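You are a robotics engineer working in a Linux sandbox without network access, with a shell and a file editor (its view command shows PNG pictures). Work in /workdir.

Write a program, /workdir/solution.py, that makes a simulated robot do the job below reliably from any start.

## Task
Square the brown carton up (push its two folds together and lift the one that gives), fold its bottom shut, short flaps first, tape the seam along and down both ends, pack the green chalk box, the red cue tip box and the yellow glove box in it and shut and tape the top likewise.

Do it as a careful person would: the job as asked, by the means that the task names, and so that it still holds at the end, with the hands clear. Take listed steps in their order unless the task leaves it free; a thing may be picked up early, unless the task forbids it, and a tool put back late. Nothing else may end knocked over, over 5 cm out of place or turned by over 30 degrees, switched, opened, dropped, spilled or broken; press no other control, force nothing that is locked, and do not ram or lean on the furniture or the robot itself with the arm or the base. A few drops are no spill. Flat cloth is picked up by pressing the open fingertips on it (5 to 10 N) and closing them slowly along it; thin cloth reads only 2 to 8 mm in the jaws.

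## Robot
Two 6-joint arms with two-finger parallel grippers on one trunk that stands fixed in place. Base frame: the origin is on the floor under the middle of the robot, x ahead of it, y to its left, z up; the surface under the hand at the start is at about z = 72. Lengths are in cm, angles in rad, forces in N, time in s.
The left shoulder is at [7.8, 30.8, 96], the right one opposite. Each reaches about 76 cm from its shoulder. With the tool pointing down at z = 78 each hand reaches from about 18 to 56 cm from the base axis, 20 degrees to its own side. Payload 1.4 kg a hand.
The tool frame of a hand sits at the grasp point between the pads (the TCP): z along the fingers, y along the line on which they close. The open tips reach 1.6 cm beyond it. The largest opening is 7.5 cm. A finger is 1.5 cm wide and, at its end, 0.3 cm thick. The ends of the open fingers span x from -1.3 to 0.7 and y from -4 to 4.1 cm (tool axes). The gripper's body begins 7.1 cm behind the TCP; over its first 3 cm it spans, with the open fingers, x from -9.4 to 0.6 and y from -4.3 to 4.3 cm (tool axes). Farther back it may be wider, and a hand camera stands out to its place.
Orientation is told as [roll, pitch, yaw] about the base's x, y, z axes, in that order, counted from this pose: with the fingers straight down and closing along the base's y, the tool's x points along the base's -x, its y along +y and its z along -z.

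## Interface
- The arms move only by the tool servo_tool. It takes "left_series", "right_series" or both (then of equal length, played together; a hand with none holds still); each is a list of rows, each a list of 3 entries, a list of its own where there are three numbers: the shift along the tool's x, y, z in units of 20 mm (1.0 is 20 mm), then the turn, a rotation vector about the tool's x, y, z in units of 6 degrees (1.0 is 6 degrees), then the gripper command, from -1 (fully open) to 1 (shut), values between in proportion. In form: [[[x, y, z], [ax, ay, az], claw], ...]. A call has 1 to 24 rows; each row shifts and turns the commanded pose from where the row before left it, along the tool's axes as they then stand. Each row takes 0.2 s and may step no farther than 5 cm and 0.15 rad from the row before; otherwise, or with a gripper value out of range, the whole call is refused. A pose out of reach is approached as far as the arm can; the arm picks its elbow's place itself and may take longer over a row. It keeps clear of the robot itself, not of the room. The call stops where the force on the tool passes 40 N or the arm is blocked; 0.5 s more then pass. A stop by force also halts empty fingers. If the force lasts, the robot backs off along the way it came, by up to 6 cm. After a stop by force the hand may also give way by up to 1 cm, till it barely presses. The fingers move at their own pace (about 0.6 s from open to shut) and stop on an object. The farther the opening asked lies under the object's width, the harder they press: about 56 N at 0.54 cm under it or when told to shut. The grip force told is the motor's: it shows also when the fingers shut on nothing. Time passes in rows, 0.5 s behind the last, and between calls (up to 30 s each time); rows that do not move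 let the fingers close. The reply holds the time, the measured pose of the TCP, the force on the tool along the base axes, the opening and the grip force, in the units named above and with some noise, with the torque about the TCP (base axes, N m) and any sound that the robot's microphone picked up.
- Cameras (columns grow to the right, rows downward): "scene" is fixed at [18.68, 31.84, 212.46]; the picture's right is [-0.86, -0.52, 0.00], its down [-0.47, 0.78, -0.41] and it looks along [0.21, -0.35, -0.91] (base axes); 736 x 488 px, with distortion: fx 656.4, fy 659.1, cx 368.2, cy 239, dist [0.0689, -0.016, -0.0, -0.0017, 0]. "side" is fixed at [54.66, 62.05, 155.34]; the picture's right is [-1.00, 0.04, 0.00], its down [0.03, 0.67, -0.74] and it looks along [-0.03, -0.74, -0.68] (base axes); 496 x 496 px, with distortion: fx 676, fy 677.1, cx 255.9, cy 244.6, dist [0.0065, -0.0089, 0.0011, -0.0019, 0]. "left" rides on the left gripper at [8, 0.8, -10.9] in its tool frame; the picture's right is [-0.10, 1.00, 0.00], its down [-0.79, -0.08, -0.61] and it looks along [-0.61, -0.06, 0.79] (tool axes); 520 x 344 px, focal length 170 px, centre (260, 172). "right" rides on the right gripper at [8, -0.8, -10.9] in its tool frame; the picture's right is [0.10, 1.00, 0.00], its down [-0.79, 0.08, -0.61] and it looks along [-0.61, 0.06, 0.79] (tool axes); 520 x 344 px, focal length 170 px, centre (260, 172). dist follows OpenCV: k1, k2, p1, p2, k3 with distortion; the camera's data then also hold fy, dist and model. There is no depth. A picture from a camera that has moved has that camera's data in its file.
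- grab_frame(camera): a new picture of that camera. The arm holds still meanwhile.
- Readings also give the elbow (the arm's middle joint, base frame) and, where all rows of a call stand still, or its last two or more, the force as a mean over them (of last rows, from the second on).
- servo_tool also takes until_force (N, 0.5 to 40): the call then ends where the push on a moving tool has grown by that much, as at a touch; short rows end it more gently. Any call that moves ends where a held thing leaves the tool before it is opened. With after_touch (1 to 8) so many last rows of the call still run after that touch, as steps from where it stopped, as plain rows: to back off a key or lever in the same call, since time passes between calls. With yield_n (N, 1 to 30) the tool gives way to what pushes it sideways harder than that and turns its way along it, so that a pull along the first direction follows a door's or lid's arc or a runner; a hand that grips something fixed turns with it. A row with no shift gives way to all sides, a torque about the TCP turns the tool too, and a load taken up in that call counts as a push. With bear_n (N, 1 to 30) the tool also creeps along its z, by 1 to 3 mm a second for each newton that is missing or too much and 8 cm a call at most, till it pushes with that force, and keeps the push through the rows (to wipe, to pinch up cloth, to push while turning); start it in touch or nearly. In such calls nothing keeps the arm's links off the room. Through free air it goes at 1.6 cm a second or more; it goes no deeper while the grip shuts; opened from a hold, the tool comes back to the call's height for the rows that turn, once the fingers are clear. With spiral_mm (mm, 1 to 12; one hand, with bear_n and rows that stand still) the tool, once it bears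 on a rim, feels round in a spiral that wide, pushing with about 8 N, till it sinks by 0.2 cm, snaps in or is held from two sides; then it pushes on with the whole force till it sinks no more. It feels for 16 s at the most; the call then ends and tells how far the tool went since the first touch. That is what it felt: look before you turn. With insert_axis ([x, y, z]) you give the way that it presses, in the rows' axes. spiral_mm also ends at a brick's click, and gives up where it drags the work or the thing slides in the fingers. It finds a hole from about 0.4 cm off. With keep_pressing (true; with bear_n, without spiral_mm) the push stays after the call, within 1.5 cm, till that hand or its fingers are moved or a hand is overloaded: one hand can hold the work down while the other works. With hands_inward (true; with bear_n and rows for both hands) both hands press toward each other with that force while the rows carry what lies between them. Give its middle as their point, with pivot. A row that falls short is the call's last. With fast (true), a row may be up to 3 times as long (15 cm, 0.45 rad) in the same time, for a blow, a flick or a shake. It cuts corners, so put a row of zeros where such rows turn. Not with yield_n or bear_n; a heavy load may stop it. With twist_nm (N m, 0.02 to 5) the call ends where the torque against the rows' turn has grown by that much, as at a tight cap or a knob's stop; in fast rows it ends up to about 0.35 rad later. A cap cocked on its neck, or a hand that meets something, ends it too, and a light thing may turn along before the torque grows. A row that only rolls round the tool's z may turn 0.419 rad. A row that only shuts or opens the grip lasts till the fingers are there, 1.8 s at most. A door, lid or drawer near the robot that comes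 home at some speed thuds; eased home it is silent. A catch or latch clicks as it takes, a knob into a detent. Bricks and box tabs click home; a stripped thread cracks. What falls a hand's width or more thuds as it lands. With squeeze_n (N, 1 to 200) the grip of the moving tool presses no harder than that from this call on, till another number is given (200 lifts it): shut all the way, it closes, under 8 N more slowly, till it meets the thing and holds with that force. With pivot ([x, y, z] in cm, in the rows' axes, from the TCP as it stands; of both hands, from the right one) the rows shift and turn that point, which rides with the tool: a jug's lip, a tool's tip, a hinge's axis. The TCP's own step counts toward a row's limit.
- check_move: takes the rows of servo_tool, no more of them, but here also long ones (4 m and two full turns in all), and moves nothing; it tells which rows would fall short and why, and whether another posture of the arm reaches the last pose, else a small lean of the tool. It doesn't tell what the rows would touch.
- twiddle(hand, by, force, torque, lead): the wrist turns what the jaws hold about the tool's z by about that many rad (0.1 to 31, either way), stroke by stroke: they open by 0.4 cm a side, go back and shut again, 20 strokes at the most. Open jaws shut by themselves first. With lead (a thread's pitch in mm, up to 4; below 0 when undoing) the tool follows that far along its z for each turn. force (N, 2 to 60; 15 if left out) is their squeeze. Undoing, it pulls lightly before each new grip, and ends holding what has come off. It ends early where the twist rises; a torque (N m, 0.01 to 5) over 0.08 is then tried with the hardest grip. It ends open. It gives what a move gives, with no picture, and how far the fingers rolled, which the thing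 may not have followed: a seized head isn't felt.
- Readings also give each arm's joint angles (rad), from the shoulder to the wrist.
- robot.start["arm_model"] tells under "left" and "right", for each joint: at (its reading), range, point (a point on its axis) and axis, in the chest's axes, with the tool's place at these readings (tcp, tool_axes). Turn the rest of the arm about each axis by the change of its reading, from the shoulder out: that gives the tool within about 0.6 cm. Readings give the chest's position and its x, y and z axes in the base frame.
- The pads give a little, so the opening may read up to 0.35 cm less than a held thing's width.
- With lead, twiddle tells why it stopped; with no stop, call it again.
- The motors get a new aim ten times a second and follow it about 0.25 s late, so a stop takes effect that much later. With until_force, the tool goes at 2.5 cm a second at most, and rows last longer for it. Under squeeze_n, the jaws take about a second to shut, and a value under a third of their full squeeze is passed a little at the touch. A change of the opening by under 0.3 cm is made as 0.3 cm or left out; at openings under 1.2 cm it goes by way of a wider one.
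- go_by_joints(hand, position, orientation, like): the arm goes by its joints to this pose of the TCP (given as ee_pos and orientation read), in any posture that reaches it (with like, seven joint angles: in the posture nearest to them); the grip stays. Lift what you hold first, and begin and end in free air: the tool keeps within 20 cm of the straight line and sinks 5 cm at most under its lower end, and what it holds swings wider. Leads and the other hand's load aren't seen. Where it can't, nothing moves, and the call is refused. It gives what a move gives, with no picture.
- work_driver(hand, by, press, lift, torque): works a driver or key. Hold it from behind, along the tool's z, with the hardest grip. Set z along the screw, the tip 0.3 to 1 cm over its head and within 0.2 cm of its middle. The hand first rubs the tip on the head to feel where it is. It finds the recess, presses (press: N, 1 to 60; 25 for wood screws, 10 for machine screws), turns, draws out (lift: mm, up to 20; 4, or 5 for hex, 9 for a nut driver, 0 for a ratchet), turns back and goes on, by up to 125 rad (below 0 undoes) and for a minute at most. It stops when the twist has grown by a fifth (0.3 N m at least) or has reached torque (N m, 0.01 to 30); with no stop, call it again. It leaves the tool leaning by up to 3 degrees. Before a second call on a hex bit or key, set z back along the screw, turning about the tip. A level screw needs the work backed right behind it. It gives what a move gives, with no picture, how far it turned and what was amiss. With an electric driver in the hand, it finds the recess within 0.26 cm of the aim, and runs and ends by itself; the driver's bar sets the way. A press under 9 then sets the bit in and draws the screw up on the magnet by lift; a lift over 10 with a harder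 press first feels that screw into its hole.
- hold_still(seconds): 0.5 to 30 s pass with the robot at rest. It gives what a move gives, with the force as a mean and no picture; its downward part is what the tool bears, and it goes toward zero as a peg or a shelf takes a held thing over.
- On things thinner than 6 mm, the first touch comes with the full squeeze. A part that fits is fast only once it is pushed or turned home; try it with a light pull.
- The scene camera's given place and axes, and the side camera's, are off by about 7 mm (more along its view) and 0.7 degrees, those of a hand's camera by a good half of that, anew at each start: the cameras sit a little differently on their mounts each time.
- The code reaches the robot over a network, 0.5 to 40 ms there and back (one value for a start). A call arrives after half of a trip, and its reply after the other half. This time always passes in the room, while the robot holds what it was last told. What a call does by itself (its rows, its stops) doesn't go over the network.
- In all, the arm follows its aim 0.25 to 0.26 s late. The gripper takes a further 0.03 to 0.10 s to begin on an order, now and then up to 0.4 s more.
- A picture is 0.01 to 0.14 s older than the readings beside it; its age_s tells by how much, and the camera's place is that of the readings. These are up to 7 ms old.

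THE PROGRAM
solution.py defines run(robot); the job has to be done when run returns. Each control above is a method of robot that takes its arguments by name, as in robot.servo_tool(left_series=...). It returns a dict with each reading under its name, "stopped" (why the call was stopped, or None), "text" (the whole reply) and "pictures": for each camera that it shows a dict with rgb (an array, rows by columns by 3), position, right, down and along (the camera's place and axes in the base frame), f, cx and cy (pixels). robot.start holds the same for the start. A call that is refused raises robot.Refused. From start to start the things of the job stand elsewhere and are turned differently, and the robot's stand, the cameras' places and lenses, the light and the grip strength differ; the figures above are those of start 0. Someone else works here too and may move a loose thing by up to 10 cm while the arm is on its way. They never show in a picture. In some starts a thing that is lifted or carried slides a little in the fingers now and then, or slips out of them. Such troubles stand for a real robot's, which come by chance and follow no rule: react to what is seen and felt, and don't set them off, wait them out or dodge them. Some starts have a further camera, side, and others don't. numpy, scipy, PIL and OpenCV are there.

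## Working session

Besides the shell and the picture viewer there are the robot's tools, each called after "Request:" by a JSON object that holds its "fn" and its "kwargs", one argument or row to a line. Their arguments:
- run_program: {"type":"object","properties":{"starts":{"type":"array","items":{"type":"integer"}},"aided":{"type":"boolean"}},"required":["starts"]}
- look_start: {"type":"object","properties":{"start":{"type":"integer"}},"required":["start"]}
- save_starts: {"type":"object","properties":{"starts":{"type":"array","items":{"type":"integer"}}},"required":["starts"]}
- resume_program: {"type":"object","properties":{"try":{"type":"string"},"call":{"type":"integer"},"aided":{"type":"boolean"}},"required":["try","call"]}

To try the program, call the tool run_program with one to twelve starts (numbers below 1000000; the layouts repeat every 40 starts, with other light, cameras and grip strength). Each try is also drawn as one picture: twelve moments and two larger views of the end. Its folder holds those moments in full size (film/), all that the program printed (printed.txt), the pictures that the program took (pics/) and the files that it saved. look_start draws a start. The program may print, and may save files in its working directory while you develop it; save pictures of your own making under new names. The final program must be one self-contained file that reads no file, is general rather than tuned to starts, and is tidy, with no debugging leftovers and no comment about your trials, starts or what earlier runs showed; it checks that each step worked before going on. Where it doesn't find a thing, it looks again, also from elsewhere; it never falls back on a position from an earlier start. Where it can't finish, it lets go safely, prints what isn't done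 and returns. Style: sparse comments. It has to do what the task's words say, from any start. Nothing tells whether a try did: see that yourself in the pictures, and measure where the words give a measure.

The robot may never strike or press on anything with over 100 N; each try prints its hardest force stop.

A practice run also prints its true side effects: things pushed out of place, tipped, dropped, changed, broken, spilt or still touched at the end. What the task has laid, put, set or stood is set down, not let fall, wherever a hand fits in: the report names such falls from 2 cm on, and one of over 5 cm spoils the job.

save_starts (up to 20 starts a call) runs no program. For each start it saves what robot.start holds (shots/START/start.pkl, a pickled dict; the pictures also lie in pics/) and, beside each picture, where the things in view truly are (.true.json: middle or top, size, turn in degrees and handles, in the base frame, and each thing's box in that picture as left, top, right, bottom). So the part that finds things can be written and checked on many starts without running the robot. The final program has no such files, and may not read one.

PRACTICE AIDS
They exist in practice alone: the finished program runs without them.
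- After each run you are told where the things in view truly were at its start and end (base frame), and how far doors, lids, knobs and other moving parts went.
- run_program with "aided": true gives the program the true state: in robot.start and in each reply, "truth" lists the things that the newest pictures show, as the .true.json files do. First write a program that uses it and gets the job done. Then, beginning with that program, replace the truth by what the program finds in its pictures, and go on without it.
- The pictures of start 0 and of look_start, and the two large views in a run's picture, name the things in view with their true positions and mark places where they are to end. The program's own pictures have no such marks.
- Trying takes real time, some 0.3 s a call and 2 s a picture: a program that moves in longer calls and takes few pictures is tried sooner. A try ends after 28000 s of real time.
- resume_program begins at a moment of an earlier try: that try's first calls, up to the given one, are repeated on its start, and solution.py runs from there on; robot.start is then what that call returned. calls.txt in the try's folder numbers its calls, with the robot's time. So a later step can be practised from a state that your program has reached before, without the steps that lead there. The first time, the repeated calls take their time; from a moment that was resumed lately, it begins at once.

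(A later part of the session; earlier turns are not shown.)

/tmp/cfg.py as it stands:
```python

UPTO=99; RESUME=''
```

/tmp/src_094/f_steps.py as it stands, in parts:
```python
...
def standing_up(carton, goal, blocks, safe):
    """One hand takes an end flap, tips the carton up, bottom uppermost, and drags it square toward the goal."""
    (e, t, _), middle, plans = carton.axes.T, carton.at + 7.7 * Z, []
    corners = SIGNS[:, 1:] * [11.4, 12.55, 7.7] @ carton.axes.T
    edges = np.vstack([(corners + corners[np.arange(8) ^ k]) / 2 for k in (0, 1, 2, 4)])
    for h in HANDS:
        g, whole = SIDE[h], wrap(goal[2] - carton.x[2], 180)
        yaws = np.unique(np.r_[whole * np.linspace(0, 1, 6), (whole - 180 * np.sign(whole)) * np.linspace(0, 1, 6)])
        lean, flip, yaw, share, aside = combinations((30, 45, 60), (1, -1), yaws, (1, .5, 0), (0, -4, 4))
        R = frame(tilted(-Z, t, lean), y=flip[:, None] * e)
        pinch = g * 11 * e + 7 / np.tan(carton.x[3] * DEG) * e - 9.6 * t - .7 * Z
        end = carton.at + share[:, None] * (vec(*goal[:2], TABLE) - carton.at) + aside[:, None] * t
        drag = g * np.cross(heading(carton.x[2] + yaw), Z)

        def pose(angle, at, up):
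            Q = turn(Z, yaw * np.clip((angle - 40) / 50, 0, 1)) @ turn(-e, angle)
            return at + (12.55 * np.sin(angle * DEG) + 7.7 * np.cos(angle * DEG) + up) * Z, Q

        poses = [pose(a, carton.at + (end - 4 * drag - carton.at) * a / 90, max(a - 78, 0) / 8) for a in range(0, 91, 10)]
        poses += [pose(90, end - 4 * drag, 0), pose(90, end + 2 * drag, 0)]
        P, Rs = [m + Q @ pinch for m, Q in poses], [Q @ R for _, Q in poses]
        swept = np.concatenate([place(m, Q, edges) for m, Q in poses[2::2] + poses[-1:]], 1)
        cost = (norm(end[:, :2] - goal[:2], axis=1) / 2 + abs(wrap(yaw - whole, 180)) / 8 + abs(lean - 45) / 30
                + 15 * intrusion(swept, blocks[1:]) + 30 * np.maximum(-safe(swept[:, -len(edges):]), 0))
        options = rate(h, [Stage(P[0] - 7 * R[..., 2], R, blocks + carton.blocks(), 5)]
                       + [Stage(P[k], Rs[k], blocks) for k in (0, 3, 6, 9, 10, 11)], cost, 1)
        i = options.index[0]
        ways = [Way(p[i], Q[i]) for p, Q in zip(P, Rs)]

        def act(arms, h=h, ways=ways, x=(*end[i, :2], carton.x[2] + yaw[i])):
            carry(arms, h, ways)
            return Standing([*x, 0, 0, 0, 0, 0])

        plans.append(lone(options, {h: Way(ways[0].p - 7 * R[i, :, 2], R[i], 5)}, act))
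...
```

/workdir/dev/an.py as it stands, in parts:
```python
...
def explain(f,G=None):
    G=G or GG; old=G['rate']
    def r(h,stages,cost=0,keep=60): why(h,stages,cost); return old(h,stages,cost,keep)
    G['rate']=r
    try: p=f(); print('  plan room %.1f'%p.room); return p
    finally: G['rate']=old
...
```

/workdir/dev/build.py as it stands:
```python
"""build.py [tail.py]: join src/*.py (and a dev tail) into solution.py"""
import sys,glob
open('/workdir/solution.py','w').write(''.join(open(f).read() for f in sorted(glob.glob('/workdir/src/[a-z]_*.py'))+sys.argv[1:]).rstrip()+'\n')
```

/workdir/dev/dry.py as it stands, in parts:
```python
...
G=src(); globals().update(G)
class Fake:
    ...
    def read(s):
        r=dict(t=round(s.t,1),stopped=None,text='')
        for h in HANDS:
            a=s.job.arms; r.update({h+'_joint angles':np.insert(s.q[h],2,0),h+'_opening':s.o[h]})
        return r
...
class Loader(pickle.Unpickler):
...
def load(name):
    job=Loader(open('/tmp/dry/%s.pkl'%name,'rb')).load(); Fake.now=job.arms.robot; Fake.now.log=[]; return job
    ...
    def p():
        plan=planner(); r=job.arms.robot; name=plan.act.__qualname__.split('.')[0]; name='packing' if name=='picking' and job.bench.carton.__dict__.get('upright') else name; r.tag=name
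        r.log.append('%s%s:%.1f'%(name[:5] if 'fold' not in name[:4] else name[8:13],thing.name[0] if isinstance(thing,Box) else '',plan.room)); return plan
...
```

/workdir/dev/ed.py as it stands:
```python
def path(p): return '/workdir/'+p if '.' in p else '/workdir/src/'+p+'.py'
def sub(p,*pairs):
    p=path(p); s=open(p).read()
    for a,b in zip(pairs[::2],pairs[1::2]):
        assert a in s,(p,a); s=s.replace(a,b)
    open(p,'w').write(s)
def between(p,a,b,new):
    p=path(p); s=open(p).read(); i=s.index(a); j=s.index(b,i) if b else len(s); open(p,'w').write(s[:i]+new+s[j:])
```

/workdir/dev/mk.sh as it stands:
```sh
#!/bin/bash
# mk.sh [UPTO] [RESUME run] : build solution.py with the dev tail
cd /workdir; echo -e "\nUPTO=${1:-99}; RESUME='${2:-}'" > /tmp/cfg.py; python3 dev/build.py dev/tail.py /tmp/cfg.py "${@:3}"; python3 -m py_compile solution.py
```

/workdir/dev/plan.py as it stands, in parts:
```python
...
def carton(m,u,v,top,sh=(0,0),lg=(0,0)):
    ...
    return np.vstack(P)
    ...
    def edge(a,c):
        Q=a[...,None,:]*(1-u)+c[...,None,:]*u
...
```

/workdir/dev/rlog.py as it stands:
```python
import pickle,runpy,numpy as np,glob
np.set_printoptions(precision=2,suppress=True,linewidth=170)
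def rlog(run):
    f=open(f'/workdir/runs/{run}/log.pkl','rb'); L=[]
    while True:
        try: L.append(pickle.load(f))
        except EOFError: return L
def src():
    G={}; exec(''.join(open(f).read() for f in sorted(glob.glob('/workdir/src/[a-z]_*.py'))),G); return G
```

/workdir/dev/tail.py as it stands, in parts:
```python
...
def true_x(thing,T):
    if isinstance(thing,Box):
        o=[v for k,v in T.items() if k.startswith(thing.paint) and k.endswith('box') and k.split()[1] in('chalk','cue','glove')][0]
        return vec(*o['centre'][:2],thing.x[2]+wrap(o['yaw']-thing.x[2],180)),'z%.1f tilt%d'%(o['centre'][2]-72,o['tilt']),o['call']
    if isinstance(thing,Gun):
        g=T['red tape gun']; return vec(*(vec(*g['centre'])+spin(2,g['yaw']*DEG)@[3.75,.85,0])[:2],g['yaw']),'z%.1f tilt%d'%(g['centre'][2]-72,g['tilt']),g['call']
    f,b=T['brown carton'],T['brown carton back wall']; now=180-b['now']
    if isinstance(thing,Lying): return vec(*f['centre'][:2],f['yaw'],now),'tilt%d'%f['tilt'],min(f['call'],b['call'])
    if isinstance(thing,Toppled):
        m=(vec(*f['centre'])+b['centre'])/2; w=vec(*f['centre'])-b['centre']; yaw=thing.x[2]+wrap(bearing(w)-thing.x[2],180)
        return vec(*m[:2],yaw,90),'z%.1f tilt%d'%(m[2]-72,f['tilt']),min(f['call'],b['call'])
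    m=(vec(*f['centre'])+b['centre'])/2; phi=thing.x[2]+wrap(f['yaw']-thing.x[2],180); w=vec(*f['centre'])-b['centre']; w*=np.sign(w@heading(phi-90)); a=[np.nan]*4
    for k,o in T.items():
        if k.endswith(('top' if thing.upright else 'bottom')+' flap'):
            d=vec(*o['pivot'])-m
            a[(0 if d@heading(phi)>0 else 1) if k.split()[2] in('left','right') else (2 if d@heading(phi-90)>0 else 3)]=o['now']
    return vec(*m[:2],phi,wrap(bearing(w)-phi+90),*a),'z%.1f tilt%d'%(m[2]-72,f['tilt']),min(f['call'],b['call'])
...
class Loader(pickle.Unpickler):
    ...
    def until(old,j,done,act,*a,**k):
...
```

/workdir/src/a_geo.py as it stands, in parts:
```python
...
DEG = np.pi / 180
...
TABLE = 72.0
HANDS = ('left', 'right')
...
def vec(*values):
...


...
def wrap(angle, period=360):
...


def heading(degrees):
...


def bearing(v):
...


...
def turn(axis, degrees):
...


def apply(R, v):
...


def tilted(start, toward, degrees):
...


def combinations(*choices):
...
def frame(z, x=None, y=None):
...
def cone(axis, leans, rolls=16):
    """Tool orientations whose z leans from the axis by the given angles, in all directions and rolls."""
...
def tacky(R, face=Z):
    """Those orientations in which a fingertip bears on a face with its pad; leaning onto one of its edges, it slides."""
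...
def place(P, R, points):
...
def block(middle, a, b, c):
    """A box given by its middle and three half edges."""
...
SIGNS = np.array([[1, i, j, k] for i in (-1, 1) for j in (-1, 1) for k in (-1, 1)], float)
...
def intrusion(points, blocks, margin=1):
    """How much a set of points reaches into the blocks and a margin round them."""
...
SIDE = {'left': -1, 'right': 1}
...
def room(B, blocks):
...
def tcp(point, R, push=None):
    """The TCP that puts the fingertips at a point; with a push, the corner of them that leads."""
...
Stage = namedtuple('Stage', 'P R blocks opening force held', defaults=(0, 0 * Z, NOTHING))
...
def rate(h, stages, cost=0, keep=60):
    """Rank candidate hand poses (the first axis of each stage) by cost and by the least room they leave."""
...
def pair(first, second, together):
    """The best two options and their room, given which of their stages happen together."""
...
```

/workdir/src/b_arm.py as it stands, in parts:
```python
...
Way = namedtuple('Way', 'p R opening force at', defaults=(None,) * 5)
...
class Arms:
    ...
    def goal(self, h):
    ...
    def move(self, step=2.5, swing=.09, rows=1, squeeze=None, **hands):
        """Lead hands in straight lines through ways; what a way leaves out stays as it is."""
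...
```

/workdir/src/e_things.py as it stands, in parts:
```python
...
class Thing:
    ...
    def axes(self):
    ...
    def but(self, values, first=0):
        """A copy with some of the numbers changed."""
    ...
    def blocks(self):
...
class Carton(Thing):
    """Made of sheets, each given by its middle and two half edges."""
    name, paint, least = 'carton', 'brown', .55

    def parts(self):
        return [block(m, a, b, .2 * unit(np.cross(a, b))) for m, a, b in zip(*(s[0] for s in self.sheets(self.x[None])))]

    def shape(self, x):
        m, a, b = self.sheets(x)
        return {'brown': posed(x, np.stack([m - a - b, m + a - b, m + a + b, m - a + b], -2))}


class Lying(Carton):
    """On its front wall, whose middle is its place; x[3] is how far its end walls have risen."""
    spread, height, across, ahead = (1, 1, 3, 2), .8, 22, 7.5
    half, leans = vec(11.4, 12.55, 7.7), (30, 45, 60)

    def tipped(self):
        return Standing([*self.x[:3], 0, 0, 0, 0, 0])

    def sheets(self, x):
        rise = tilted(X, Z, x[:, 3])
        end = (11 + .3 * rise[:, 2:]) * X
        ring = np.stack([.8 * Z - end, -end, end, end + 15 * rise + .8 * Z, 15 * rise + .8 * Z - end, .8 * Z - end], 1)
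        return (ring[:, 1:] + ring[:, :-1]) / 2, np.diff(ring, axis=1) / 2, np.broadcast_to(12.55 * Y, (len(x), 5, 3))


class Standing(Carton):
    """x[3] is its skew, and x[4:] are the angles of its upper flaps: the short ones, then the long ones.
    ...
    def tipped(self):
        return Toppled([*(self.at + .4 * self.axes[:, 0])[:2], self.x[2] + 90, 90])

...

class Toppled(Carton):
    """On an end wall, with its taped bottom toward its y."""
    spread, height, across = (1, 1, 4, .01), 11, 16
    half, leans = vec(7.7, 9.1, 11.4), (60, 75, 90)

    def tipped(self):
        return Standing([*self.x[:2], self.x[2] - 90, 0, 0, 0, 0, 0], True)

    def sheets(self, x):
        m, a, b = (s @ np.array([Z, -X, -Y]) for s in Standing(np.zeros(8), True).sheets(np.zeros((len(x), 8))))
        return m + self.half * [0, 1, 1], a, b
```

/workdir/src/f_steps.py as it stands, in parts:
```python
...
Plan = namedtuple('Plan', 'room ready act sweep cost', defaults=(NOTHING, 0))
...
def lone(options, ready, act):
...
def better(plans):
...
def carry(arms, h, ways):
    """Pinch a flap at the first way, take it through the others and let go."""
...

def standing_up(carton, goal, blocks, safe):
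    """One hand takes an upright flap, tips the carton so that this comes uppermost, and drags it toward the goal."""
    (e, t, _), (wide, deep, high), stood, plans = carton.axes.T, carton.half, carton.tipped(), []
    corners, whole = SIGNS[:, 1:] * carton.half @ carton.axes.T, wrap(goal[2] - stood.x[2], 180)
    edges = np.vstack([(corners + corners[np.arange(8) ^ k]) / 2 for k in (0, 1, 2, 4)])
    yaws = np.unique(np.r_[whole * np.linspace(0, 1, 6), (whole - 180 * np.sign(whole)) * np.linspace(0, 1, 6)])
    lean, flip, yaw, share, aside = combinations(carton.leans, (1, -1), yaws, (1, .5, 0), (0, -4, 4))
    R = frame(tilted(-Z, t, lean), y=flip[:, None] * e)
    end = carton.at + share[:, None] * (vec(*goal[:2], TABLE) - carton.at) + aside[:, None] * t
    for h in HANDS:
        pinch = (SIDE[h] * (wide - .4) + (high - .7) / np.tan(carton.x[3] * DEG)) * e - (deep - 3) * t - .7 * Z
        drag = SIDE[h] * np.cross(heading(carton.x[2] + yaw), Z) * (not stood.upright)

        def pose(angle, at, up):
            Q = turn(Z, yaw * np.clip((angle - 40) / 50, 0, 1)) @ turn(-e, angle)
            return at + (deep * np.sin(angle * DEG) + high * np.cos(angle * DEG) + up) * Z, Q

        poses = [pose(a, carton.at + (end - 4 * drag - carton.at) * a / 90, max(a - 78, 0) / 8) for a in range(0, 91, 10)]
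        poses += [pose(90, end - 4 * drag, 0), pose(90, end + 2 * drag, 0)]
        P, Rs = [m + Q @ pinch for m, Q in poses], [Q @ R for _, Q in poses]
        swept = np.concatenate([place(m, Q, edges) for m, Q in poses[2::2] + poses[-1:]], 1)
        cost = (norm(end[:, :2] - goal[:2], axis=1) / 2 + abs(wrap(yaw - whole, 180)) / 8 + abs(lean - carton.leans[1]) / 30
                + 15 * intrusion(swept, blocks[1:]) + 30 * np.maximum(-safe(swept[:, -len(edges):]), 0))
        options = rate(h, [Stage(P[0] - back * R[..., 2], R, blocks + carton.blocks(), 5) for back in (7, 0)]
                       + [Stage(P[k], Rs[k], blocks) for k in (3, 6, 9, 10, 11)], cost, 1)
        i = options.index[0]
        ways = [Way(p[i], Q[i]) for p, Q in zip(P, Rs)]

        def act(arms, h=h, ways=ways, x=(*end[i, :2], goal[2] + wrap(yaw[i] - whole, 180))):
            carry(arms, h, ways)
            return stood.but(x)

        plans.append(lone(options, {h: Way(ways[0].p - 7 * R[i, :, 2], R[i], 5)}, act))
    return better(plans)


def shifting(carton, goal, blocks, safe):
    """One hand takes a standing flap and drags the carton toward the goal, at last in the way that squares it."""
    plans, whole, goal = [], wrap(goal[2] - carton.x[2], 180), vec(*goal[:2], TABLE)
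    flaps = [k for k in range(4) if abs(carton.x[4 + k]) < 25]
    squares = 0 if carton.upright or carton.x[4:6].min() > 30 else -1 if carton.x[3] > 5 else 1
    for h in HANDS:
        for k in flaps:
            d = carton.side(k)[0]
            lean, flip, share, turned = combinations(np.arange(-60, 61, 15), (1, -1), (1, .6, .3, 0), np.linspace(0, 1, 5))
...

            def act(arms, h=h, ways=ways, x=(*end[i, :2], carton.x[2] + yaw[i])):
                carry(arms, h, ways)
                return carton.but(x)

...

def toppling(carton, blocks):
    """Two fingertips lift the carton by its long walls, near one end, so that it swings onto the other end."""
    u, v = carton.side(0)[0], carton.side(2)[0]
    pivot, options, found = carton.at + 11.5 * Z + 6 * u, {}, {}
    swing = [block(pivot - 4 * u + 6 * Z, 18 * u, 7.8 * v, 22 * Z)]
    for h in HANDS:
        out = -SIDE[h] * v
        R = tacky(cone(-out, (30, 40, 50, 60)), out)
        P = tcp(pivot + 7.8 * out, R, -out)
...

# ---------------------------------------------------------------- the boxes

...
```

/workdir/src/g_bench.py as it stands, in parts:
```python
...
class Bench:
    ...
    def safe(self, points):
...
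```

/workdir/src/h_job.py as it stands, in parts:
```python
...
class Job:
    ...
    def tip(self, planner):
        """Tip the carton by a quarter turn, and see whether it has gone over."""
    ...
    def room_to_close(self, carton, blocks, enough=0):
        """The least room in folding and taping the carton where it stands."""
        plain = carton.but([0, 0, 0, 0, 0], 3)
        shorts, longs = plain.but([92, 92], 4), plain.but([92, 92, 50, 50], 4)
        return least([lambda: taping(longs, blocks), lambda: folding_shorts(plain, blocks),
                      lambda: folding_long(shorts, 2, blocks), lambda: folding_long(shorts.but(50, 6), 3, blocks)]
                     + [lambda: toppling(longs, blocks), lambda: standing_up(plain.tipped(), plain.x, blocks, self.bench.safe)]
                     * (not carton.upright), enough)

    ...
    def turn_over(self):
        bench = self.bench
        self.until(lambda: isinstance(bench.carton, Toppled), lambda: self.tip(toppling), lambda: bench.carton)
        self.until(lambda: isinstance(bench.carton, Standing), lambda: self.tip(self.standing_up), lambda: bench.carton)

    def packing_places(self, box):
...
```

```bash
cd /workdir && cat > /tmp/e3.py <<'EOF'
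from ed import *
between('f_steps','def standing_up(','def shifting(','''def standing_up(carton, goal, blocks, safe):
    """One hand takes an upright flap, tips the carton so that this comes uppermost, and drags it toward the goal."""
    (e, t, _), (wide, deep, high), stood, plans = carton.axes.T, carton.half, carton.tipped(), []
    corners, whole = SIGNS[:, 1:] * carton.half @ carton.axes.T, wrap(goal[2] - stood.x[2], 180)
    edges = np.vstack([(corners + corners[np.arange(8) ^ k]) / 2 for k in (0, 1, 2, 4)])
    yaws = np.unique(np.r_[whole * np.linspace(0, 1, 6), (whole - 180 * np.sign(whole)) * np.linspace(0, 1, 4)])
    yaw, share, aside = combinations(yaws, (1, .5, 0), (0, -4, 4))
    end = carton.at + share[:, None] * (vec(*goal[:2], TABLE) - carton.at) + aside[:, None] * t
    walls = blocks + [b + [0 * Z, 0 * Z, 0 * Z, 2 * b[3]] for b in carton.blocks()]
    for h, side in itertools.product(HANDS, (-1, 1)):
        if side != SIDE[h] and not stood.upright:
            continue
        drag = side * np.cross(heading(carton.x[2] + yaw), Z) * (not stood.upright)

        def pose(angle, at, up):
            Q = turn(Z, yaw * np.clip((angle - 40) / 50, 0, 1)) @ turn(-e, angle)
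            return at + (deep * np.sin(angle * DEG) + high * np.cos(angle * DEG) + up) * Z, Q

        poses = [pose(a, carton.at + (end - 4 * drag - carton.at) * a / 90, max(a - 78, 0) / 8) for a in range(0, 91, 10)]
        poses += [pose(90, end - 4 * drag, 0), pose(90, end + 2 * drag, 0)]
        swept = np.concatenate([place(m, Q, edges) for m, Q in poses[2::2] + poses[-1:]], 1)
        cost = (norm(end[:, :2] - goal[:2], axis=1) / 2 + abs(wrap(yaw - whole, 180)) / 8
                + 15 * intrusion(swept, blocks[1:]) + 30 * np.maximum(-safe(swept[:, -len(edges):]), 0))
        k, lean, flip, up, depth = combinations(np.argsort(cost)[:45], (30, 45, 60, 70, 80), (1, -1), carton.pinches, (3, 1.2))
        R = frame(tilted(-Z, t, lean), y=flip[:, None] * e)
        pinch = np.c_[side * (wide - .4) + (high + up) / np.tan(carton.x[3] * DEG), depth - deep, up] @ carton.axes.T
        P, Rs = [m[k] + apply(Q[k], pinch) for m, Q in poses], [Q[k] @ R for _, Q in poses]
        options = rate(h, [Stage(P[0] - back * R[..., 2], R, walls, 5) for back in (7, 0)]
                       + [Stage(P[n], Rs[n], blocks) for n in (3, 6, 9, 10, 11)],
                       cost[k] + abs(lean - 50) / 30 + abs(up) / 5 + (3 - depth) / 2, 1)
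        i = options.index[0]
        ways = [Way(p[i], Q[i]) for p, Q in zip(P, Rs)]
        print(h, side, lean[i], 'xup' if R[i, 2, 0] > 0 else 'xdn', up[i], depth[i], 'room%.1f cost%.1f' % (options.room[0], options.cost[0]), end=' | ')

        def act(arms, h=h, ways=ways, x=(*end[k[i], :2], goal[2] + wrap(yaw[k[i]] - whole, 180))):
            carry(arms, h, ways)
            return stood.but(x)

        plans.append(lone(options, {h: Way(ways[0].p - 7 * R[i, :, 2], R[i], 5)}, act))
    return better(plans)


''')
sub('e_things',"half, leans = vec(11.4, 12.55, 7.7), (30, 45, 60)","half, pinches = vec(11.4, 12.55, 7.7), (-3.7, -.7, 1.3)","half, leans = vec(7.7, 9.1, 11.4), (60, 75, 90)","half, pinches = vec(7.7, 9.1, 11.4), (-5, -.7, 4)")
EOF
dev/py /tmp/e3.py; cat > /tmp/v2.py <<'EOF'
import dry; from dry import *
import builtins
print=builtins.print; G['print']=print
for n in range(0,40,3):
    job=load('%d_2'%n); b=job.bench; print(n,b.carton.x.round(),end=' '); t=time.time(); standing_up(b.carton,job.work,b.fixed,b.safe); print('%.1f'%(time.time()-t))
    c=Standing([*job.work,0,0,0,0,0]); print('   ',job.work.round(),end=' ');standing_up(c.tipped(),job.work,b.fixed,b.safe); print()
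EOF
dev/py /tmp/v2.py | sed 's/room/r/g; s/cost/c/g; s/left/L/g; s/right/R/g' | cut -c1-220
```

```text
0 [  50.  -16. -130.   87.] L -1 80 xdn 1.3 1.2 r0.3 c4.2 | R 1 45 xup -0.7 3.0 r3.0 c0.3 | 0.1
    [ 36. -17. 125.] L -1 80 xdn -5.0 3.0 r-4.7 c4.2 | L 1 80 xdn -5.0 3.0 r-5.3 c4.2 | R -1 45 xup -0.7 1.2 r0.5 c3.2 | R 1 30 xdn 4.0 1.2 r-1.6 c4.4 | 
3 [  43.  -15. -128.   87.] L -1 60 xdn -0.7 3.0 r-0.7 c0.5 | R 1 30 xup 1.3 3.0 r-0.4 c0.9 | 0.1
    [ 34. -12. 125.] L -1 80 xdn -0.7 3.0 r-3.2 c3.3 | L 1 80 xdn -5.0 3.0 r-4.8 c2.0 | R -1 30 xup -0.7 1.2 r-1.5 c3.7 | R 1 45 xup 4.0 3.0 r-2.6 c3.0 | 
6 [  43.  -14. -126.   87.] L -1 60 xdn -0.7 3.0 r-0.7 c0.5 | R 1 30 xup 1.3 3.0 r-0.7 c0.9 | 0.1
    [ 41.  -7. 140.] L -1 80 xdn -0.7 3.0 r-3.6 c3.3 | L 1 80 xdn -5.0 3.0 r-4.2 c4.0 | R -1 60 xdn -5.0 3.0 r-2.4 c3.3 | R 1 45 xdn 4.0 3.0 r-3.5 c3.2 | 
9 [  38.   -5. -130.   87.] L -1 60 xdn -0.7 3.0 r-0.7 c0.5 | R 1 30 xdn 1.3 1.2 r-2.5 c8.6 | 0.1
    [ 37.  -4. 140.] L -1 70 xdn -5.0 3.0 r-1.5 c3.7 | L 1 80 xdn -0.7 3.0 r-5.4 c3.2 | R -1 45 xdn -5.0 3.0 r-6.1 c3.2 | R 1 30 xdn -0.7 1.2 r-6.0 c3.7 | 
12 [  49.  -22. -129.   87.] L -1 80 xdn 1.3 1.2 r1.1 c2.2 | R 1 45 xup -0.7 3.0 r1.4 c0.3 | 0.1
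    [ 41.  -9. 140.] L -1 70 xdn -5.0 3.0 r-4.0 c3.9 | L 1 80 xdn -5.0 3.0 r-4.0 c4.0 | R -1 60 xup -5.0 3.0 r-0.1 c1.5 | R 1 45 xdn -0.7 3.0 r-6.3 c0.4 | 
15 [  49.  -12. -120.   87.] L -1 60 xdn -0.7 3.0 r-0.7 c2.5 | R 1 45 xup -0.7 3.0 r1.3 c0.3 | 0.0
    [ 38. -14. 125.] L -1 80 xdn -5.0 3.0 r-4.0 c4.0 | L 1 80 xdn -5.0 3.0 r-4.4 c4.0 | R -1 45 xup -5.0 1.2 r-1.3 c2.1 | R 1 30 xdn 4.0 1.2 r-1.6 c4.4 | 
18 [  52.   -3. -119.   87.] L -1 60 xdn -0.7 3.0 r-0.7 c0.5 | R 1 45 xup -0.7 3.0 r2.3 c0.3 | 0.1
    [ 41. -10. 140.] L -1 80 xdn -5.0 3.0 r-4.0 c4.0 | L 1 80 xdn -5.0 3.0 r-4.0 c4.0 | R -1 60 xup -5.0 3.0 r0.8 c3.3 | R 1 45 xdn -0.7 3.0 r-6.3 c0.5 | 
21 [  38.    5. -130.   87.] L -1 60 xdn -0.7 3.0 r-0.7 c0.5 | R 1 30 xdn 1.3 3.0 r-2.6 c6.2 | 0.0
    [ 38.   7. 160.] L -1 70 xdn 4.0 3.0 r-3.0 c3.7 | L 1 70 xdn -5.0 3.0 r-5.6 c3.7 | R -1 60 xup -5.0 3.0 r-5.6 c3.5 | R 1 60 xdn -5.0 3.0 r-3.6 c1.3 | 
24 [  46.    0. -114.   87.] L -1 60 xdn -0.7 3.0 r-0.7 c0.5 | R 1 30 xup -0.7 3.0 r0.8 c0.8 | 0.1
    [ 41.  -3. 140.] L -1 70 xdn -5.0 3.0 r-2.6 c3.9 | L 1 80 xdn -0.7 3.0 r-2.7 c3.1 | R -1 45 xup -5.0 3.0 r-5.9 c3.2 | R 1 45 xdn 4.0 3.0 r-3.5 c3.0 | 
27 [  45.  -12. -126.   87.] L -1 60 xdn -0.7 3.0 r-0.7 c2.5 | R 1 30 xup 1.3 3.0 r0.2 c0.9 | 0.0
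    [ 36. -16. 125.] L -1 80 xdn -5.0 3.0 r-4.1 c4.2 | L 1 80 xdn -5.0 3.0 r-4.8 c4.2 | R -1 45 xup -0.7 1.2 r0.2 c1.4 | R 1 30 xdn 4.0 1.2 r-1.6 c4.4 | 
30 [  40.  -11. -128.   87.] L -1 60 xdn -0.7 3.0 r-0.7 c0.5 | R 1 30 xdn 1.3 1.2 r-2.5 c9.5 | 0.1
    [ 41.  -1. 140.] L -1 70 xdn -5.0 3.0 r-1.9 c3.9 | L 1 70 xdn -5.0 3.0 r-2.2 c3.9 | R -1 45 xdn -5.0 1.2 r-4.2 c4.2 | R 1 45 xdn 4.0 3.0 r-3.5 c3.0 | 
33 [  47.   -8. -119.   87.] L -1 60 xdn -0.7 3.0 r-0.7 c0.5 | R 1 30 xup -0.7 3.0 r1.1 c0.8 | 0.1
    [ 41.  -9. 140.] L -1 70 xdn -5.0 3.0 r-4.0 c3.7 | L 1 80 xdn -5.0 3.0 r-4.3 c4.0 | R -1 60 xup -5.0 3.0 r-0.3 c1.3 | R 1 45 xdn 4.0 3.0 r-3.5 c3.1 | 
36 [  42.  -17. -132.   87.] L -1 60 xdn -3.7 1.2 r-0.8 c2.0 | R 1 30 xdn 1.3 1.2 r-2.5 c6.2 | 0.1
    [ 41. -12. 140.] L -1 80 xdn -5.0 3.0 r-4.0 c16.8 | L 1 80 xdn -5.0 3.0 r-5.6 c29.0 | R -1 60 xup -5.0 3.0 r0.4 c1.3 | R 1 45 xdn -0.7 3.0 r-6.3 c15.1 | 
39 [  48.    8. -127.   87.] L -1 60 xdn -0.7 3.0 r-0.7 c0.5 | R 1 45 xup -0.7 3.0 r0.9 c0.3 | 0.1
    [ 40.  -5. 140.] L -1 70 xdn -5.0 3.0 r-2.8 c3.9 | L 1 80 xdn -0.7 3.0 r-3.8 c3.1 | R -1 45 xup -5.0 3.0 r-5.9 c3.2 | R 1 45 xdn 4.0 3.0 r-3.5 c3.0 | 
```

```bash
cd /workdir && cat > /tmp/e4.py <<'EOF'
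from ed import *
old=open('/tmp/src_094/f_steps.py').read()
between('f_steps','def standing_up(','def shifting(',old[old.index('def standing_up('):old.index('def shifting(')])
sub('f_steps','''drags it square toward the goal."""
    (e, t, _), middle, plans = carton.axes.T, carton.at + 7.7 * Z, []
''','''drags it square toward the goal.

    With the fingers' linkage uppermost the hand has to lean far, or that would run into the flap above."""
    (e, t, _), plans = carton.axes.T, []
''',
"""        lean, flip, yaw, share, aside = combinations((30, 45, 60), (1, -1), yaws, (1, .5, 0), (0, -4, 4))
        R = frame(tilted(-Z, t, lean), y=flip[:, None] * e)
""","""        k, yaw, share, aside = combinations(range(5), yaws, (1, .5, 0), (0, -4, 4))
        lean, flip = vec(30, 45, 60, 60, 68)[k], vec(1, 1, 1, -1, -1)[k]
        R = frame(tilted(-Z, t, lean), y=flip[:, None] * e)
""","abs(wrap(yaw - whole, 180)) / 8 + abs(lean - 45) / 30\n","abs(wrap(yaw - whole, 180)) / 8 + vec(.5, 0, .5, 2, 1.5)[k]\n",
"[Stage(P[k], Rs[k], blocks) for k in (0, 3, 6, 9, 10, 11)]","[Stage(P[n], Rs[n], blocks) for n in (0, 3, 6, 9, 10, 11)]",
"""x=(*end[i, :2], carton.x[2] + yaw[i])):
            carry(arms, h, ways)
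            return Standing([*x, 0, 0, 0, 0, 0])""","""x=(*end[i, :2], goal[2] + wrap(yaw[i] - whole, 180))):
            carry(arms, h, ways)
            return carton.tipped().but(x)""")
between('f_steps','def toppling(','# ---------------------------------------------------------------- the boxes','''def rolling(carton, blocks):
    """Two fingertips hold the carton by its long walls, like an axle, and roll it on by a quarter turn.

    From its flaps it is lifted and swings onto an end wall; from there it is tipped over that wall's edge."""
    u, v = carton.axes[:, 0], -carton.axes[:, 1]
    if isinstance(carton, Standing):
        path = (6, 11.5, 0), (9.5, 22.3, 0), (9.5, 22.3, 0), (3.5, 19, 0), (3.5, 17, 0)
    else:
        path = (-5.1, 16, 0), (-5.1, 16, 2), (-12, 16, 2), (-18, 13.7, 1), (-22.6, 9.5, 0), (-10.6, 8.5, 0), (-9.7, 3.8, 0)
    swing, options, found = [block(carton.at + 18 * Z + path[0][0] * u, 21 * u, 7.8 * v, 18 * Z)], {}, {}
    for h in HANDS:
        out = -SIDE[h] * v
        R = tacky(cone(-out, (30, 40, 50, 60)), out)
        P = tcp(carton.at + 7.8 * out, R, -out)
        options[h] = rate(h, [Stage(P + gap * out + along * u + up * Z, R, blocks + swing, 0, -7 * out * (gap < 3))
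                              for gap, places in ((1, path), (3, (path[0], path[-1]))) for along, up, _ in places],
                          1 + R[..., 2] @ out + 4 * np.maximum(abs(abs(R[..., 0] @ out) - .32) - .08, 0), 100)
        found[h] = R, P, out
    *picks, spare = pair(options['left'], options['right'], [(k, k) for k in range(len(path))])
    found = {h: (found[h][0][i], found[h][1][i], found[h][2]) for h, i in zip(HANDS, picks)}

    def at(along, up, down, force=7, gap=0):
        return {h: Way(P + along * u + up * Z + gap * out, R, 0, -force * out - down * Z) for h, (R, P, out) in found.items()}

    def act(arms):
        arms.move(step=1, **at(*path[0], 0, .5))
        for station in path:
            arms.move(step=.6, rows=5, **at(*station))
        arms.move(step=.7, **at(*path[-1], 0, 3))
        return carton.tipped()

    return Plan(spare, at(*path[0], 0, 3), act)


''')
sub('e_things',"""    half, pinches = vec(11.4, 12.55, 7.7), (-3.7, -.7, 1.3)
""","","return Toppled([*(self.at + .4 * self.axes[:, 0])[:2], self.x[2] + 90, 90])","return Toppled([*(self.at + 6 * self.axes[:, 0])[:2], self.x[2]])")
between('e_things','class Toppled',None,'''class Toppled(Carton):
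    """On an end wall, open toward its x."""
    spread, height, across = (1, 1, 4), 11, 16

    def tipped(self):
        return Standing([*(self.at - 5 * self.axes[:, 0])[:2], self.x[2], 0, 0, 0, 0, 0], True)

    def sheets(self, x):
        m, a, b = (s[..., ::-1] for s in self.tipped().sheets(np.zeros((len(x), 8))))
        return m + [-9.1, 0, 11.4], a, b
''')
sub('h_job',"""[lambda: toppling(longs, blocks), lambda: standing_up(plain.tipped(), plain.x, blocks, self.bench.safe)]
                     * (not carton.upright), enough)""","""[lambda: rolling(plain, blocks), lambda: rolling(plain.tipped(), blocks)] * (not carton.upright), enough)""",
"""        self.until(lambda: isinstance(bench.carton, Toppled), lambda: self.tip(toppling), lambda: bench.carton)
        self.until(lambda: isinstance(bench.carton, Standing), lambda: self.tip(self.standing_up), lambda: bench.carton)
""","""        self.until(lambda: bench.carton.upright, lambda: self.tip(rolling), lambda: bench.carton, 6)
""")
sub('e_things',"name, paint, least = 'carton', 'brown', .55","name, paint, least, upright = 'carton', 'brown', .55, False")
sub('dev/tail.py',"""yaw=thing.x[2]+wrap(bearing(w)-thing.x[2],180)
        return vec(*m[:2],yaw,90),""","""yaw=thing.x[2]+wrap(bearing(w)+90-thing.x[2],180)
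        return vec(*m[:2],yaw),""")
EOF
dev/py /tmp/e4.py; cat > /tmp/v2.py <<'EOF'
import dry; from dry import *
import builtins
print=builtins.print; G['print']=print
for n in range(0,40,2):
    job=load('%d_2'%n); b=job.bench; c=Standing([*job.work,0,0,0,0,0]); t=time.time()
    print(n,'%.1f'%standing_up(b.carton,job.work,b.fixed,b.safe).room,job.work.round(),'%.1f %.1f'%(rolling(c,b.fixed).room,rolling(c.tipped(),b.fixed).room),'%.1f'%(time.time()-t),end=' | ' if n%4==0 else '\n')
EOF
dev/py /tmp/v2.py
```

```text
0 3.0 [ 36. -17. 125.] 2.2 -17.6 0.2 | 2 1.2 [ 43.   3. 145.] 3.0 -4.4 0.6
4 1.7 [ 43.  -5. 140.] 2.6 -12.0 0.4 | 6 2.4 [ 41.  -7. 140.] 3.0 -10.5 0.4
8 2.0 [ 34. -12. 125.] 0.8 -10.7 0.1 | 10 3.0 [ 41.  -6. 140.] 3.0 -10.2 0.5
12 1.4 [ 41.  -9. 140.] 3.0 -3.4 0.4 | 14 1.6 [ 41.  -4. 150.] 2.6 1.4 0.7
16 2.3 [ 42. -19. 135.] 3.0 -17.3 0.4 | 18 2.3 [ 41. -10. 140.] 2.4 -4.4 0.5
20 1.8 [ 43.  -1. 140.] 2.9 -4.4 0.4 | 22 1.5 [ 41.  -8. 140.] 3.0 -3.4 0.4
24 0.8 [ 41.  -3. 140.] 3.0 -10.5 0.6 | 26 1.3 [ 43.  -1. 140.] 2.7 -4.4 0.4
28 1.6 [ 38.  -7. 135.] 3.0 -10.2 0.3 | 30 1.8 [ 41.  -1. 140.] 3.0 -4.4 0.4
32 1.9 [ 41.  -6. 140.] 3.0 -10.2 0.5 | 34 1.4 [ 41. -16. 135.] 3.0 -14.1 0.3
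36 0.9 [ 41. -12. 140.] 3.0 -4.4 0.4 | 38 2.3 [ 34.  -9. 125.] 0.4 -4.7 0.1
```

```bash
cd /workdir && cat > /tmp/v2.py <<'EOF'
import dry; from dry import *
import builtins
print=builtins.print; G['print']=print
# room of each hand for the best fixed orientation over u-ranges
for n in (0,4,8,16,18,34,38,21,2):
    job=load('%d_2'%n); b=job.bench; c=Standing([*job.work,0,0,0,0,0]); u,v=c.axes[:,0],-c.axes[:,1]; s=''
    for h in HANDS:
        out=-SIDE[h]*v; R=tacky(cone(-out,(30,40,50,60)),out); P=tcp(c.at+7.8*out,R,-out); s+=' '+h[0]
        for a,z in ((-16,9.5),(-12,9.5),(-8,9.5),(-4,4),(0,4),(4,4),(8,16),(12,22),(16,22)):
            sw=[block(c.at+18*Z+a*u,21*u,7.8*v,18*Z)]
            o=rate(h,[Stage(P+out+x*u+y*Z,R,b.fixed+sw,0,-7*out) for x,y in ((a,z),(2,16))],0,1); s+='%5.1f'%o.room[0]
    print(n,job.work.round(),s)
EOF
dev/py /tmp/v2.py
```

```text
0 [ 36. -17. 125.]  l  0.6  2.7  2.7  2.3  2.8  3.0  3.0  2.9  2.5 r  2.8  2.8  2.8  2.8  2.8  2.6  2.9  2.7  2.7
4 [ 43.  -5. 140.]  l  2.9  2.9  3.0  3.0  2.7  2.5  3.0  3.0  1.9 r  2.8  3.0  3.0  2.8  3.0  3.0  3.0  3.0  3.0
8 [ 34. -12. 125.]  l  2.9  2.8  2.8  3.0  2.5  2.0  2.9  2.9  1.6 r  2.4  2.7  2.9  2.7  2.5  1.4  2.4  2.5  2.6
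16 [ 42. -19. 135.]  l -1.7  1.8  2.9  2.9  2.9  2.8  2.9  3.0  3.0 r  2.7  3.0  3.0  2.9  2.9  3.0  3.0  3.0  3.0
18 [ 41. -10. 140.]  l  2.6  2.6  3.0  2.9  3.0  3.0  2.9  2.6  2.6 r  3.0  3.0  3.0  2.8  2.8  2.6  2.9  3.0  2.7
34 [ 41. -16. 135.]  l  1.2  3.0  2.9  2.9  3.0  3.0  2.9  2.8  3.0 r  3.0  3.0  3.0  3.0  3.0  3.0  2.9  2.9  2.8
38 [ 34.  -9. 125.]  l  2.7  2.6  2.7  2.4  1.5  2.0  3.0  2.9  0.9 r  2.5  2.5  2.5  2.3  1.9  0.9  2.9  2.5  2.8
21 [ 38.   7. 160.]  l  2.9  2.9  3.0  2.9  2.9  2.7  2.7  2.5  2.4 r  3.0  3.0  3.0  3.0  3.0  3.0  2.7  3.0  2.6
2 [ 43.   3. 145.]  l  2.7  2.6  3.0  2.0  2.1  2.7  2.9  2.5 -0.9 r  3.0  2.9  2.6  3.0  2.9  2.7  3.0  2.7  2.7
```

```bash
cd /workdir && cat > /tmp/v3.py <<'EOF'
import dry; from dry import *
import an, builtins
print=builtins.print; G['print']=print
for n in (4,18):
    job=load('%d_2'%n); b=job.bench; c=Standing([*job.work,0,0,0,0,0]); print(c.tipped().x); an.explain(lambda:rolling(c.tipped(),b.fixed),G)
EOF
dev/py /tmp/v3.py
```

```text
[ 38.85  -1.43 140.  ]
   left room-12.0 cost0.7 skin#5:3.1 skin#5:3.1 link#5:3.0 link#5:1.0 link#5:-0.6 skin#0:2.1 skin#0:-12.0 lim5:3.5 skin#0:-12.0
   right room3.0 cost0.1 skin#5:3.2 skin#5:3.2 skin#5:3.2 skin#5:3.2 skin#5:3.2 skin#5:3.2 skin#5:3.2 lim3:3.2 lim3:4.1
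  plan room -12.0
[ 36.53  -6.17 140.  ]
   left room-4.4 cost0.4 skin#5:3.1 skin#5:3.1 skin#5:3.1 link#5:2.4 link#5:1.0 skin#5:3.1 skin#0:-4.4 lim5:5.7 skin#0:-4.4
   right room2.5 cost0.2 skin#5:3.2 skin#5:3.2 skin#5:3.2 skin#5:3.2 skin#5:3.2 skin#5:3.2 skin#5:3.2 guard:2.5 guard:2.8
  plan room -4.4
```

```bash
cd /workdir && cat > /tmp/e5.py <<'EOF'
from ed import *
between('f_steps','def rolling(','# ---------------------------------------------------------------- the boxes','''# The stations of the axle: along the carton, above the table, the carton's tilt, and the push downward.
SWING = (6, 11.5, 0, 0), (7.5, 17, 20, 0), (9.5, 22.3, 60, 0), (9.5, 22.3, 90, 0), (3.5, 19, 80, 0), (3.5, 17, 90, 0)
TOPPLE = ((-4.6, 16, 0, 0), (-4.6, 16, 0, 2), (-12, 16.1, 26, 2), (-18, 13.9, 48, 1), (-22, 10.3, 67, 0), (-10.6, 9, 72, 0),
          (-9.7, 4.3, 90, 0))


def rolling(carton, blocks):
    """Two fingertips hold the carton by its long walls, like an axle, and roll it on by a quarter turn.

    From its flaps it is lifted and swings onto an end wall; from there it is tipped over that wall's edge."""
    u, v, options, found = carton.axes[:, 0], -carton.axes[:, 1], {}, {}
    path, long, high = (SWING, 11.4, 9.1) if isinstance(carton, Standing) else (TOPPLE, 9.1, 11.4)
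    body = block((high - path[0][1]) * Z - path[0][0] * u, long * u, 7.8 * v, high * Z)

    def axle(station):
        return carton.at + station[0] * u + station[1] * Z

    def hand(R, follow, out, station, gap):
        R = turn(v, follow * station[2]) @ R
        return tcp(axle(station) + (7.8 + gap) * out, R, -out), R

    for h in HANDS:
        out = -SIDE[h] * v
        R = tacky(cone(-out, (30, 40, 50, 60)), out)
        i, follow = combinations(range(len(R)), (-.3, 0, .3))
        stages = [Stage(*hand(R[i], follow, out, station, gap), blocks + [body @ turn(v, station[2]).T + np.outer((1, 0, 0, 0), axle(station))],
                        0, -7 * out * (gap < 3)) for gap, stations in ((1, path), (3, (path[0], path[-1]))) for station in stations]
        cost = 1 + R[..., 2] @ out + 4 * np.maximum(abs(abs(R[..., 0] @ out) - .32) - .08, 0)
        options[h], found[h] = rate(h, stages, cost[i] + abs(follow) - follow / 2, 100), (R[i], follow, out)
    *picks, spare = pair(options['left'], options['right'], [(k, k) for k in range(len(path))])
    found = {h: (R[i], follow[i], out) for (h, (R, follow, out)), i in zip(found.items(), picks)}

    def at(station, force, gap=0):
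        return {h: Way(*hand(R, follow, out, station, gap), 0, -force * out - station[3] * Z) for h, (R, follow, out) in found.items()}

    def act(arms):
        arms.move(step=1, **at(path[0], 0, .5))
        for station in path:
            arms.move(step=.6, rows=5, **at(station, 7))
        arms.move(step=.7, **at(path[-1], 0, 3))
        return carton.tipped()

    return Plan(spare, at(path[0], 0, 3), act)


''')
EOF
dev/py /tmp/e5.py; cat > /tmp/v2.py <<'EOF'
import dry; from dry import *
import builtins
print=builtins.print; G['print']=print
for n in range(0,40,2):
    job=load('%d_2'%n); b=job.bench; c=Standing([*job.work,0,0,0,0,0]); t=time.time()
    print(n,job.work.round(),'%.1f %.1f'%(rolling(c,b.fixed).room,rolling(c.tipped(),b.fixed).room),'%.1f'%(time.time()-t),end=' | ' if n%8!=6 else '\n')
print(turn(heading(50),90)@heading(140))
EOF
dev/py /tmp/v2.py;  dev/py /tmp/v3.py
```

```text
0 [ 36. -17. 125.] 2.2 -12.8 1.1 | 2 [ 43.   3. 145.] 3.0 2.9 1.8 | 4 [ 43.  -5. 140.] 3.0 2.8 1.1 | 6 [ 41.  -7. 140.] 3.0 2.5 1.5
8 [ 34. -12. 125.] 1.4 2.8 0.7 | 10 [ 41.  -6. 140.] 3.0 2.5 1.7 | 12 [ 41.  -9. 140.] 3.0 2.7 1.6 | 14 [ 41.  -4. 150.] 2.6 2.9 1.6
16 [ 42. -19. 135.] 3.0 -10.5 1.4 | 18 [ 41. -10. 140.] 2.4 2.8 1.5 | 20 [ 43.  -1. 140.] 2.6 2.8 1.1 | 22 [ 41.  -8. 140.] 3.0 2.7 1.6
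24 [ 41.  -3. 140.] 3.0 2.3 1.6 | 26 [ 43.  -1. 140.] 2.7 2.5 1.2 | 28 [ 38.  -7. 135.] 3.0 2.1 1.4 | 30 [ 41.  -1. 140.] 3.0 2.5 1.3
32 [ 41.  -6. 140.] 3.0 2.5 1.7 | 34 [ 41. -16. 135.] 3.0 -10.0 1.4 | 36 [ 41. -12. 140.] 3.0 1.7 1.3 | 38 [ 34.  -9. 125.] 1.2 2.3 0.7
[0. 0. 1.]
[ 38.85  -1.43 140.  ]
   left room2.8 cost0.6 lim4:3.1 lim4:3.1 skin#5:3.2 skin#5:3.2 limR:2.8 skin#5:3.2 skin#5:3.2 lim4:3.4 link#1:4.0
   right room3.0 cost0.1 skin#5:3.2 skin#5:3.2 skin#5:3.2 skin#5:3.2 skin#5:3.2 skin#5:3.2 skin#5:3.2 guard:3.1 lim3:4.1
  plan room 2.8
[ 36.53  -6.17 140.  ]
   left room2.8 cost0.6 lim4:2.8 lim4:2.8 skin#5:3.2 skin#5:3.2 limR:2.9 skin#5:3.2 skin#5:3.2 lim4:3.0 skin#0:6.2
   right room3.0 cost0.1 skin#5:3.2 skin#5:3.2 skin#5:3.2 skin#5:3.2 link#2:3.0 skin#5:3.2 skin#5:3.2 guard:3.2 guard:4.5
  plan room 2.8
```

```bash
cd /workdir && cat > /tmp/e5.py <<'EOF'
from ed import *
between('f_steps','SWING = ','def rolling(','''SWING = (6, 11.5, 0, 0), (8, 17, 20, 0), (10.5, 22.3, 60, 0), (10.5, 22.3, 90, 0), (5, 19, 80, 0), (5, 17, 90, 0)
TOPPLE = ((-4.6, 16, 0, 0), (-4.6, 16, 0, 2), (-12, 16.1, 26, 2), (-17, 14.4, 44, 1), (-20, 12, 59, 0), (-11.5, 9, 72, 0),
          (-11, 4.3, 90, 0))


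''')
sub('e_things',"self.at + 6 * self.axes","self.at + 7.5 * self.axes","self.at - 5 * self.axes","self.at - 6.4 * self.axes")
sub('f_steps',"combinations(range(len(R)), (-.3, 0, .3))","combinations(range(len(R)), (-.4, 0, .3))")
EOF
dev/py /tmp/e5.py; dev/py /tmp/v2.py; sed -i 's/(4,18)/(0,16,38)/' /tmp/v3.py;  dev/py /tmp/v3.py
```

```text
0 [ 36. -17. 125.] 2.2 2.1 1.1 | 2 [ 43.   3. 145.] 3.0 2.7 1.8 | 4 [ 43.  -5. 140.] 2.9 2.8 1.2 | 6 [ 41.  -7. 140.] 3.0 2.8 1.7
8 [ 34. -12. 125.] 1.4 2.6 0.7 | 10 [ 41.  -6. 140.] 3.0 2.8 1.6 | 12 [ 41.  -9. 140.] 3.0 2.8 1.5 | 14 [ 41.  -4. 150.] 2.7 3.0 2.0
16 [ 42. -19. 135.] 3.0 0.3 1.4 | 18 [ 41. -10. 140.] 2.7 2.4 1.5 | 20 [ 43.  -1. 140.] 2.5 2.7 1.2 | 22 [ 41.  -8. 140.] 3.0 2.8 1.6
24 [ 41.  -3. 140.] 3.0 2.8 1.9 | 26 [ 43.  -1. 140.] 2.7 2.8 1.3 | 28 [ 38.  -7. 135.] 3.0 2.3 1.6 | 30 [ 41.  -1. 140.] 3.0 2.4 1.3
32 [ 41.  -6. 140.] 3.0 2.8 1.8 | 34 [ 41. -16. 135.] 3.0 2.8 1.4 | 36 [ 41. -12. 140.] 3.0 2.6 1.3 | 38 [ 34.  -9. 125.] 1.2 2.3 0.6
[0. 0. 1.]
[ 32.11 -10.64 125.  ]
   left room2.1 cost0.6 skin#5:3.2 skin#5:3.2 skin#5:3.2 skin#5:3.2 limR:2.1 skin#5:3.2 skin#5:3.2 lim4:4.0 skin#0:5.8
   right room3.0 cost0.5 skin#5:3.2 skin#5:3.2 skin#5:3.2 skin#5:3.2 skin#5:3.2 skin#5:3.2 skin#5:3.2 lim3:4.2 lim3:5.4
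  plan room 2.1
[ 36.85 -14.14 135.  ]
   left room0.3 cost1.4 skin#5:2.9 skin#5:2.9 skin#5:2.9 skin#5:2.9 limR:0.3 skin#5:2.9 skin#0:1.4 lim4:3.9 skin#0:1.4
   right room2.8 cost0.1 skin#5:3.2 skin#5:3.2 skin#5:3.2 skin#5:3.2 link#2:2.8 skin#5:3.2 skin#5:3.2 lim5:4.2 guard:3.8
  plan room 0.3
[ 29.2   -3.34 125.  ]
   left room2.4 cost0.5 skin#5:3.1 skin#5:3.1 skin#5:3.1 skin#5:3.1 skin#5:3.1 skin#5:3.1 skin#0:2.4 lim5:4.0 skin#0:2.4
   right room2.3 cost0.5 lim3:2.8 lim3:2.8 skin#5:3.2 skin#5:3.2 skin#5:3.2 skin#5:3.2 lim3:3.0 lim3:2.3 lim3:2.6
  plan room 2.3
```

```bash
cd /workdir && dev/mk.sh 6 094 && for s in 45 46 47 57 63; do echo $s $(grep "STEP 5" runs/094_start$s/trace.txt); done
```

```text
45 437 843 STEP 5 turning it over
46 304 631 STEP 5 turning it over
47 360 712 STEP 5 turning it over
57 323 622 STEP 5 turning it over
63 341 672 STEP 5 turning it over
```

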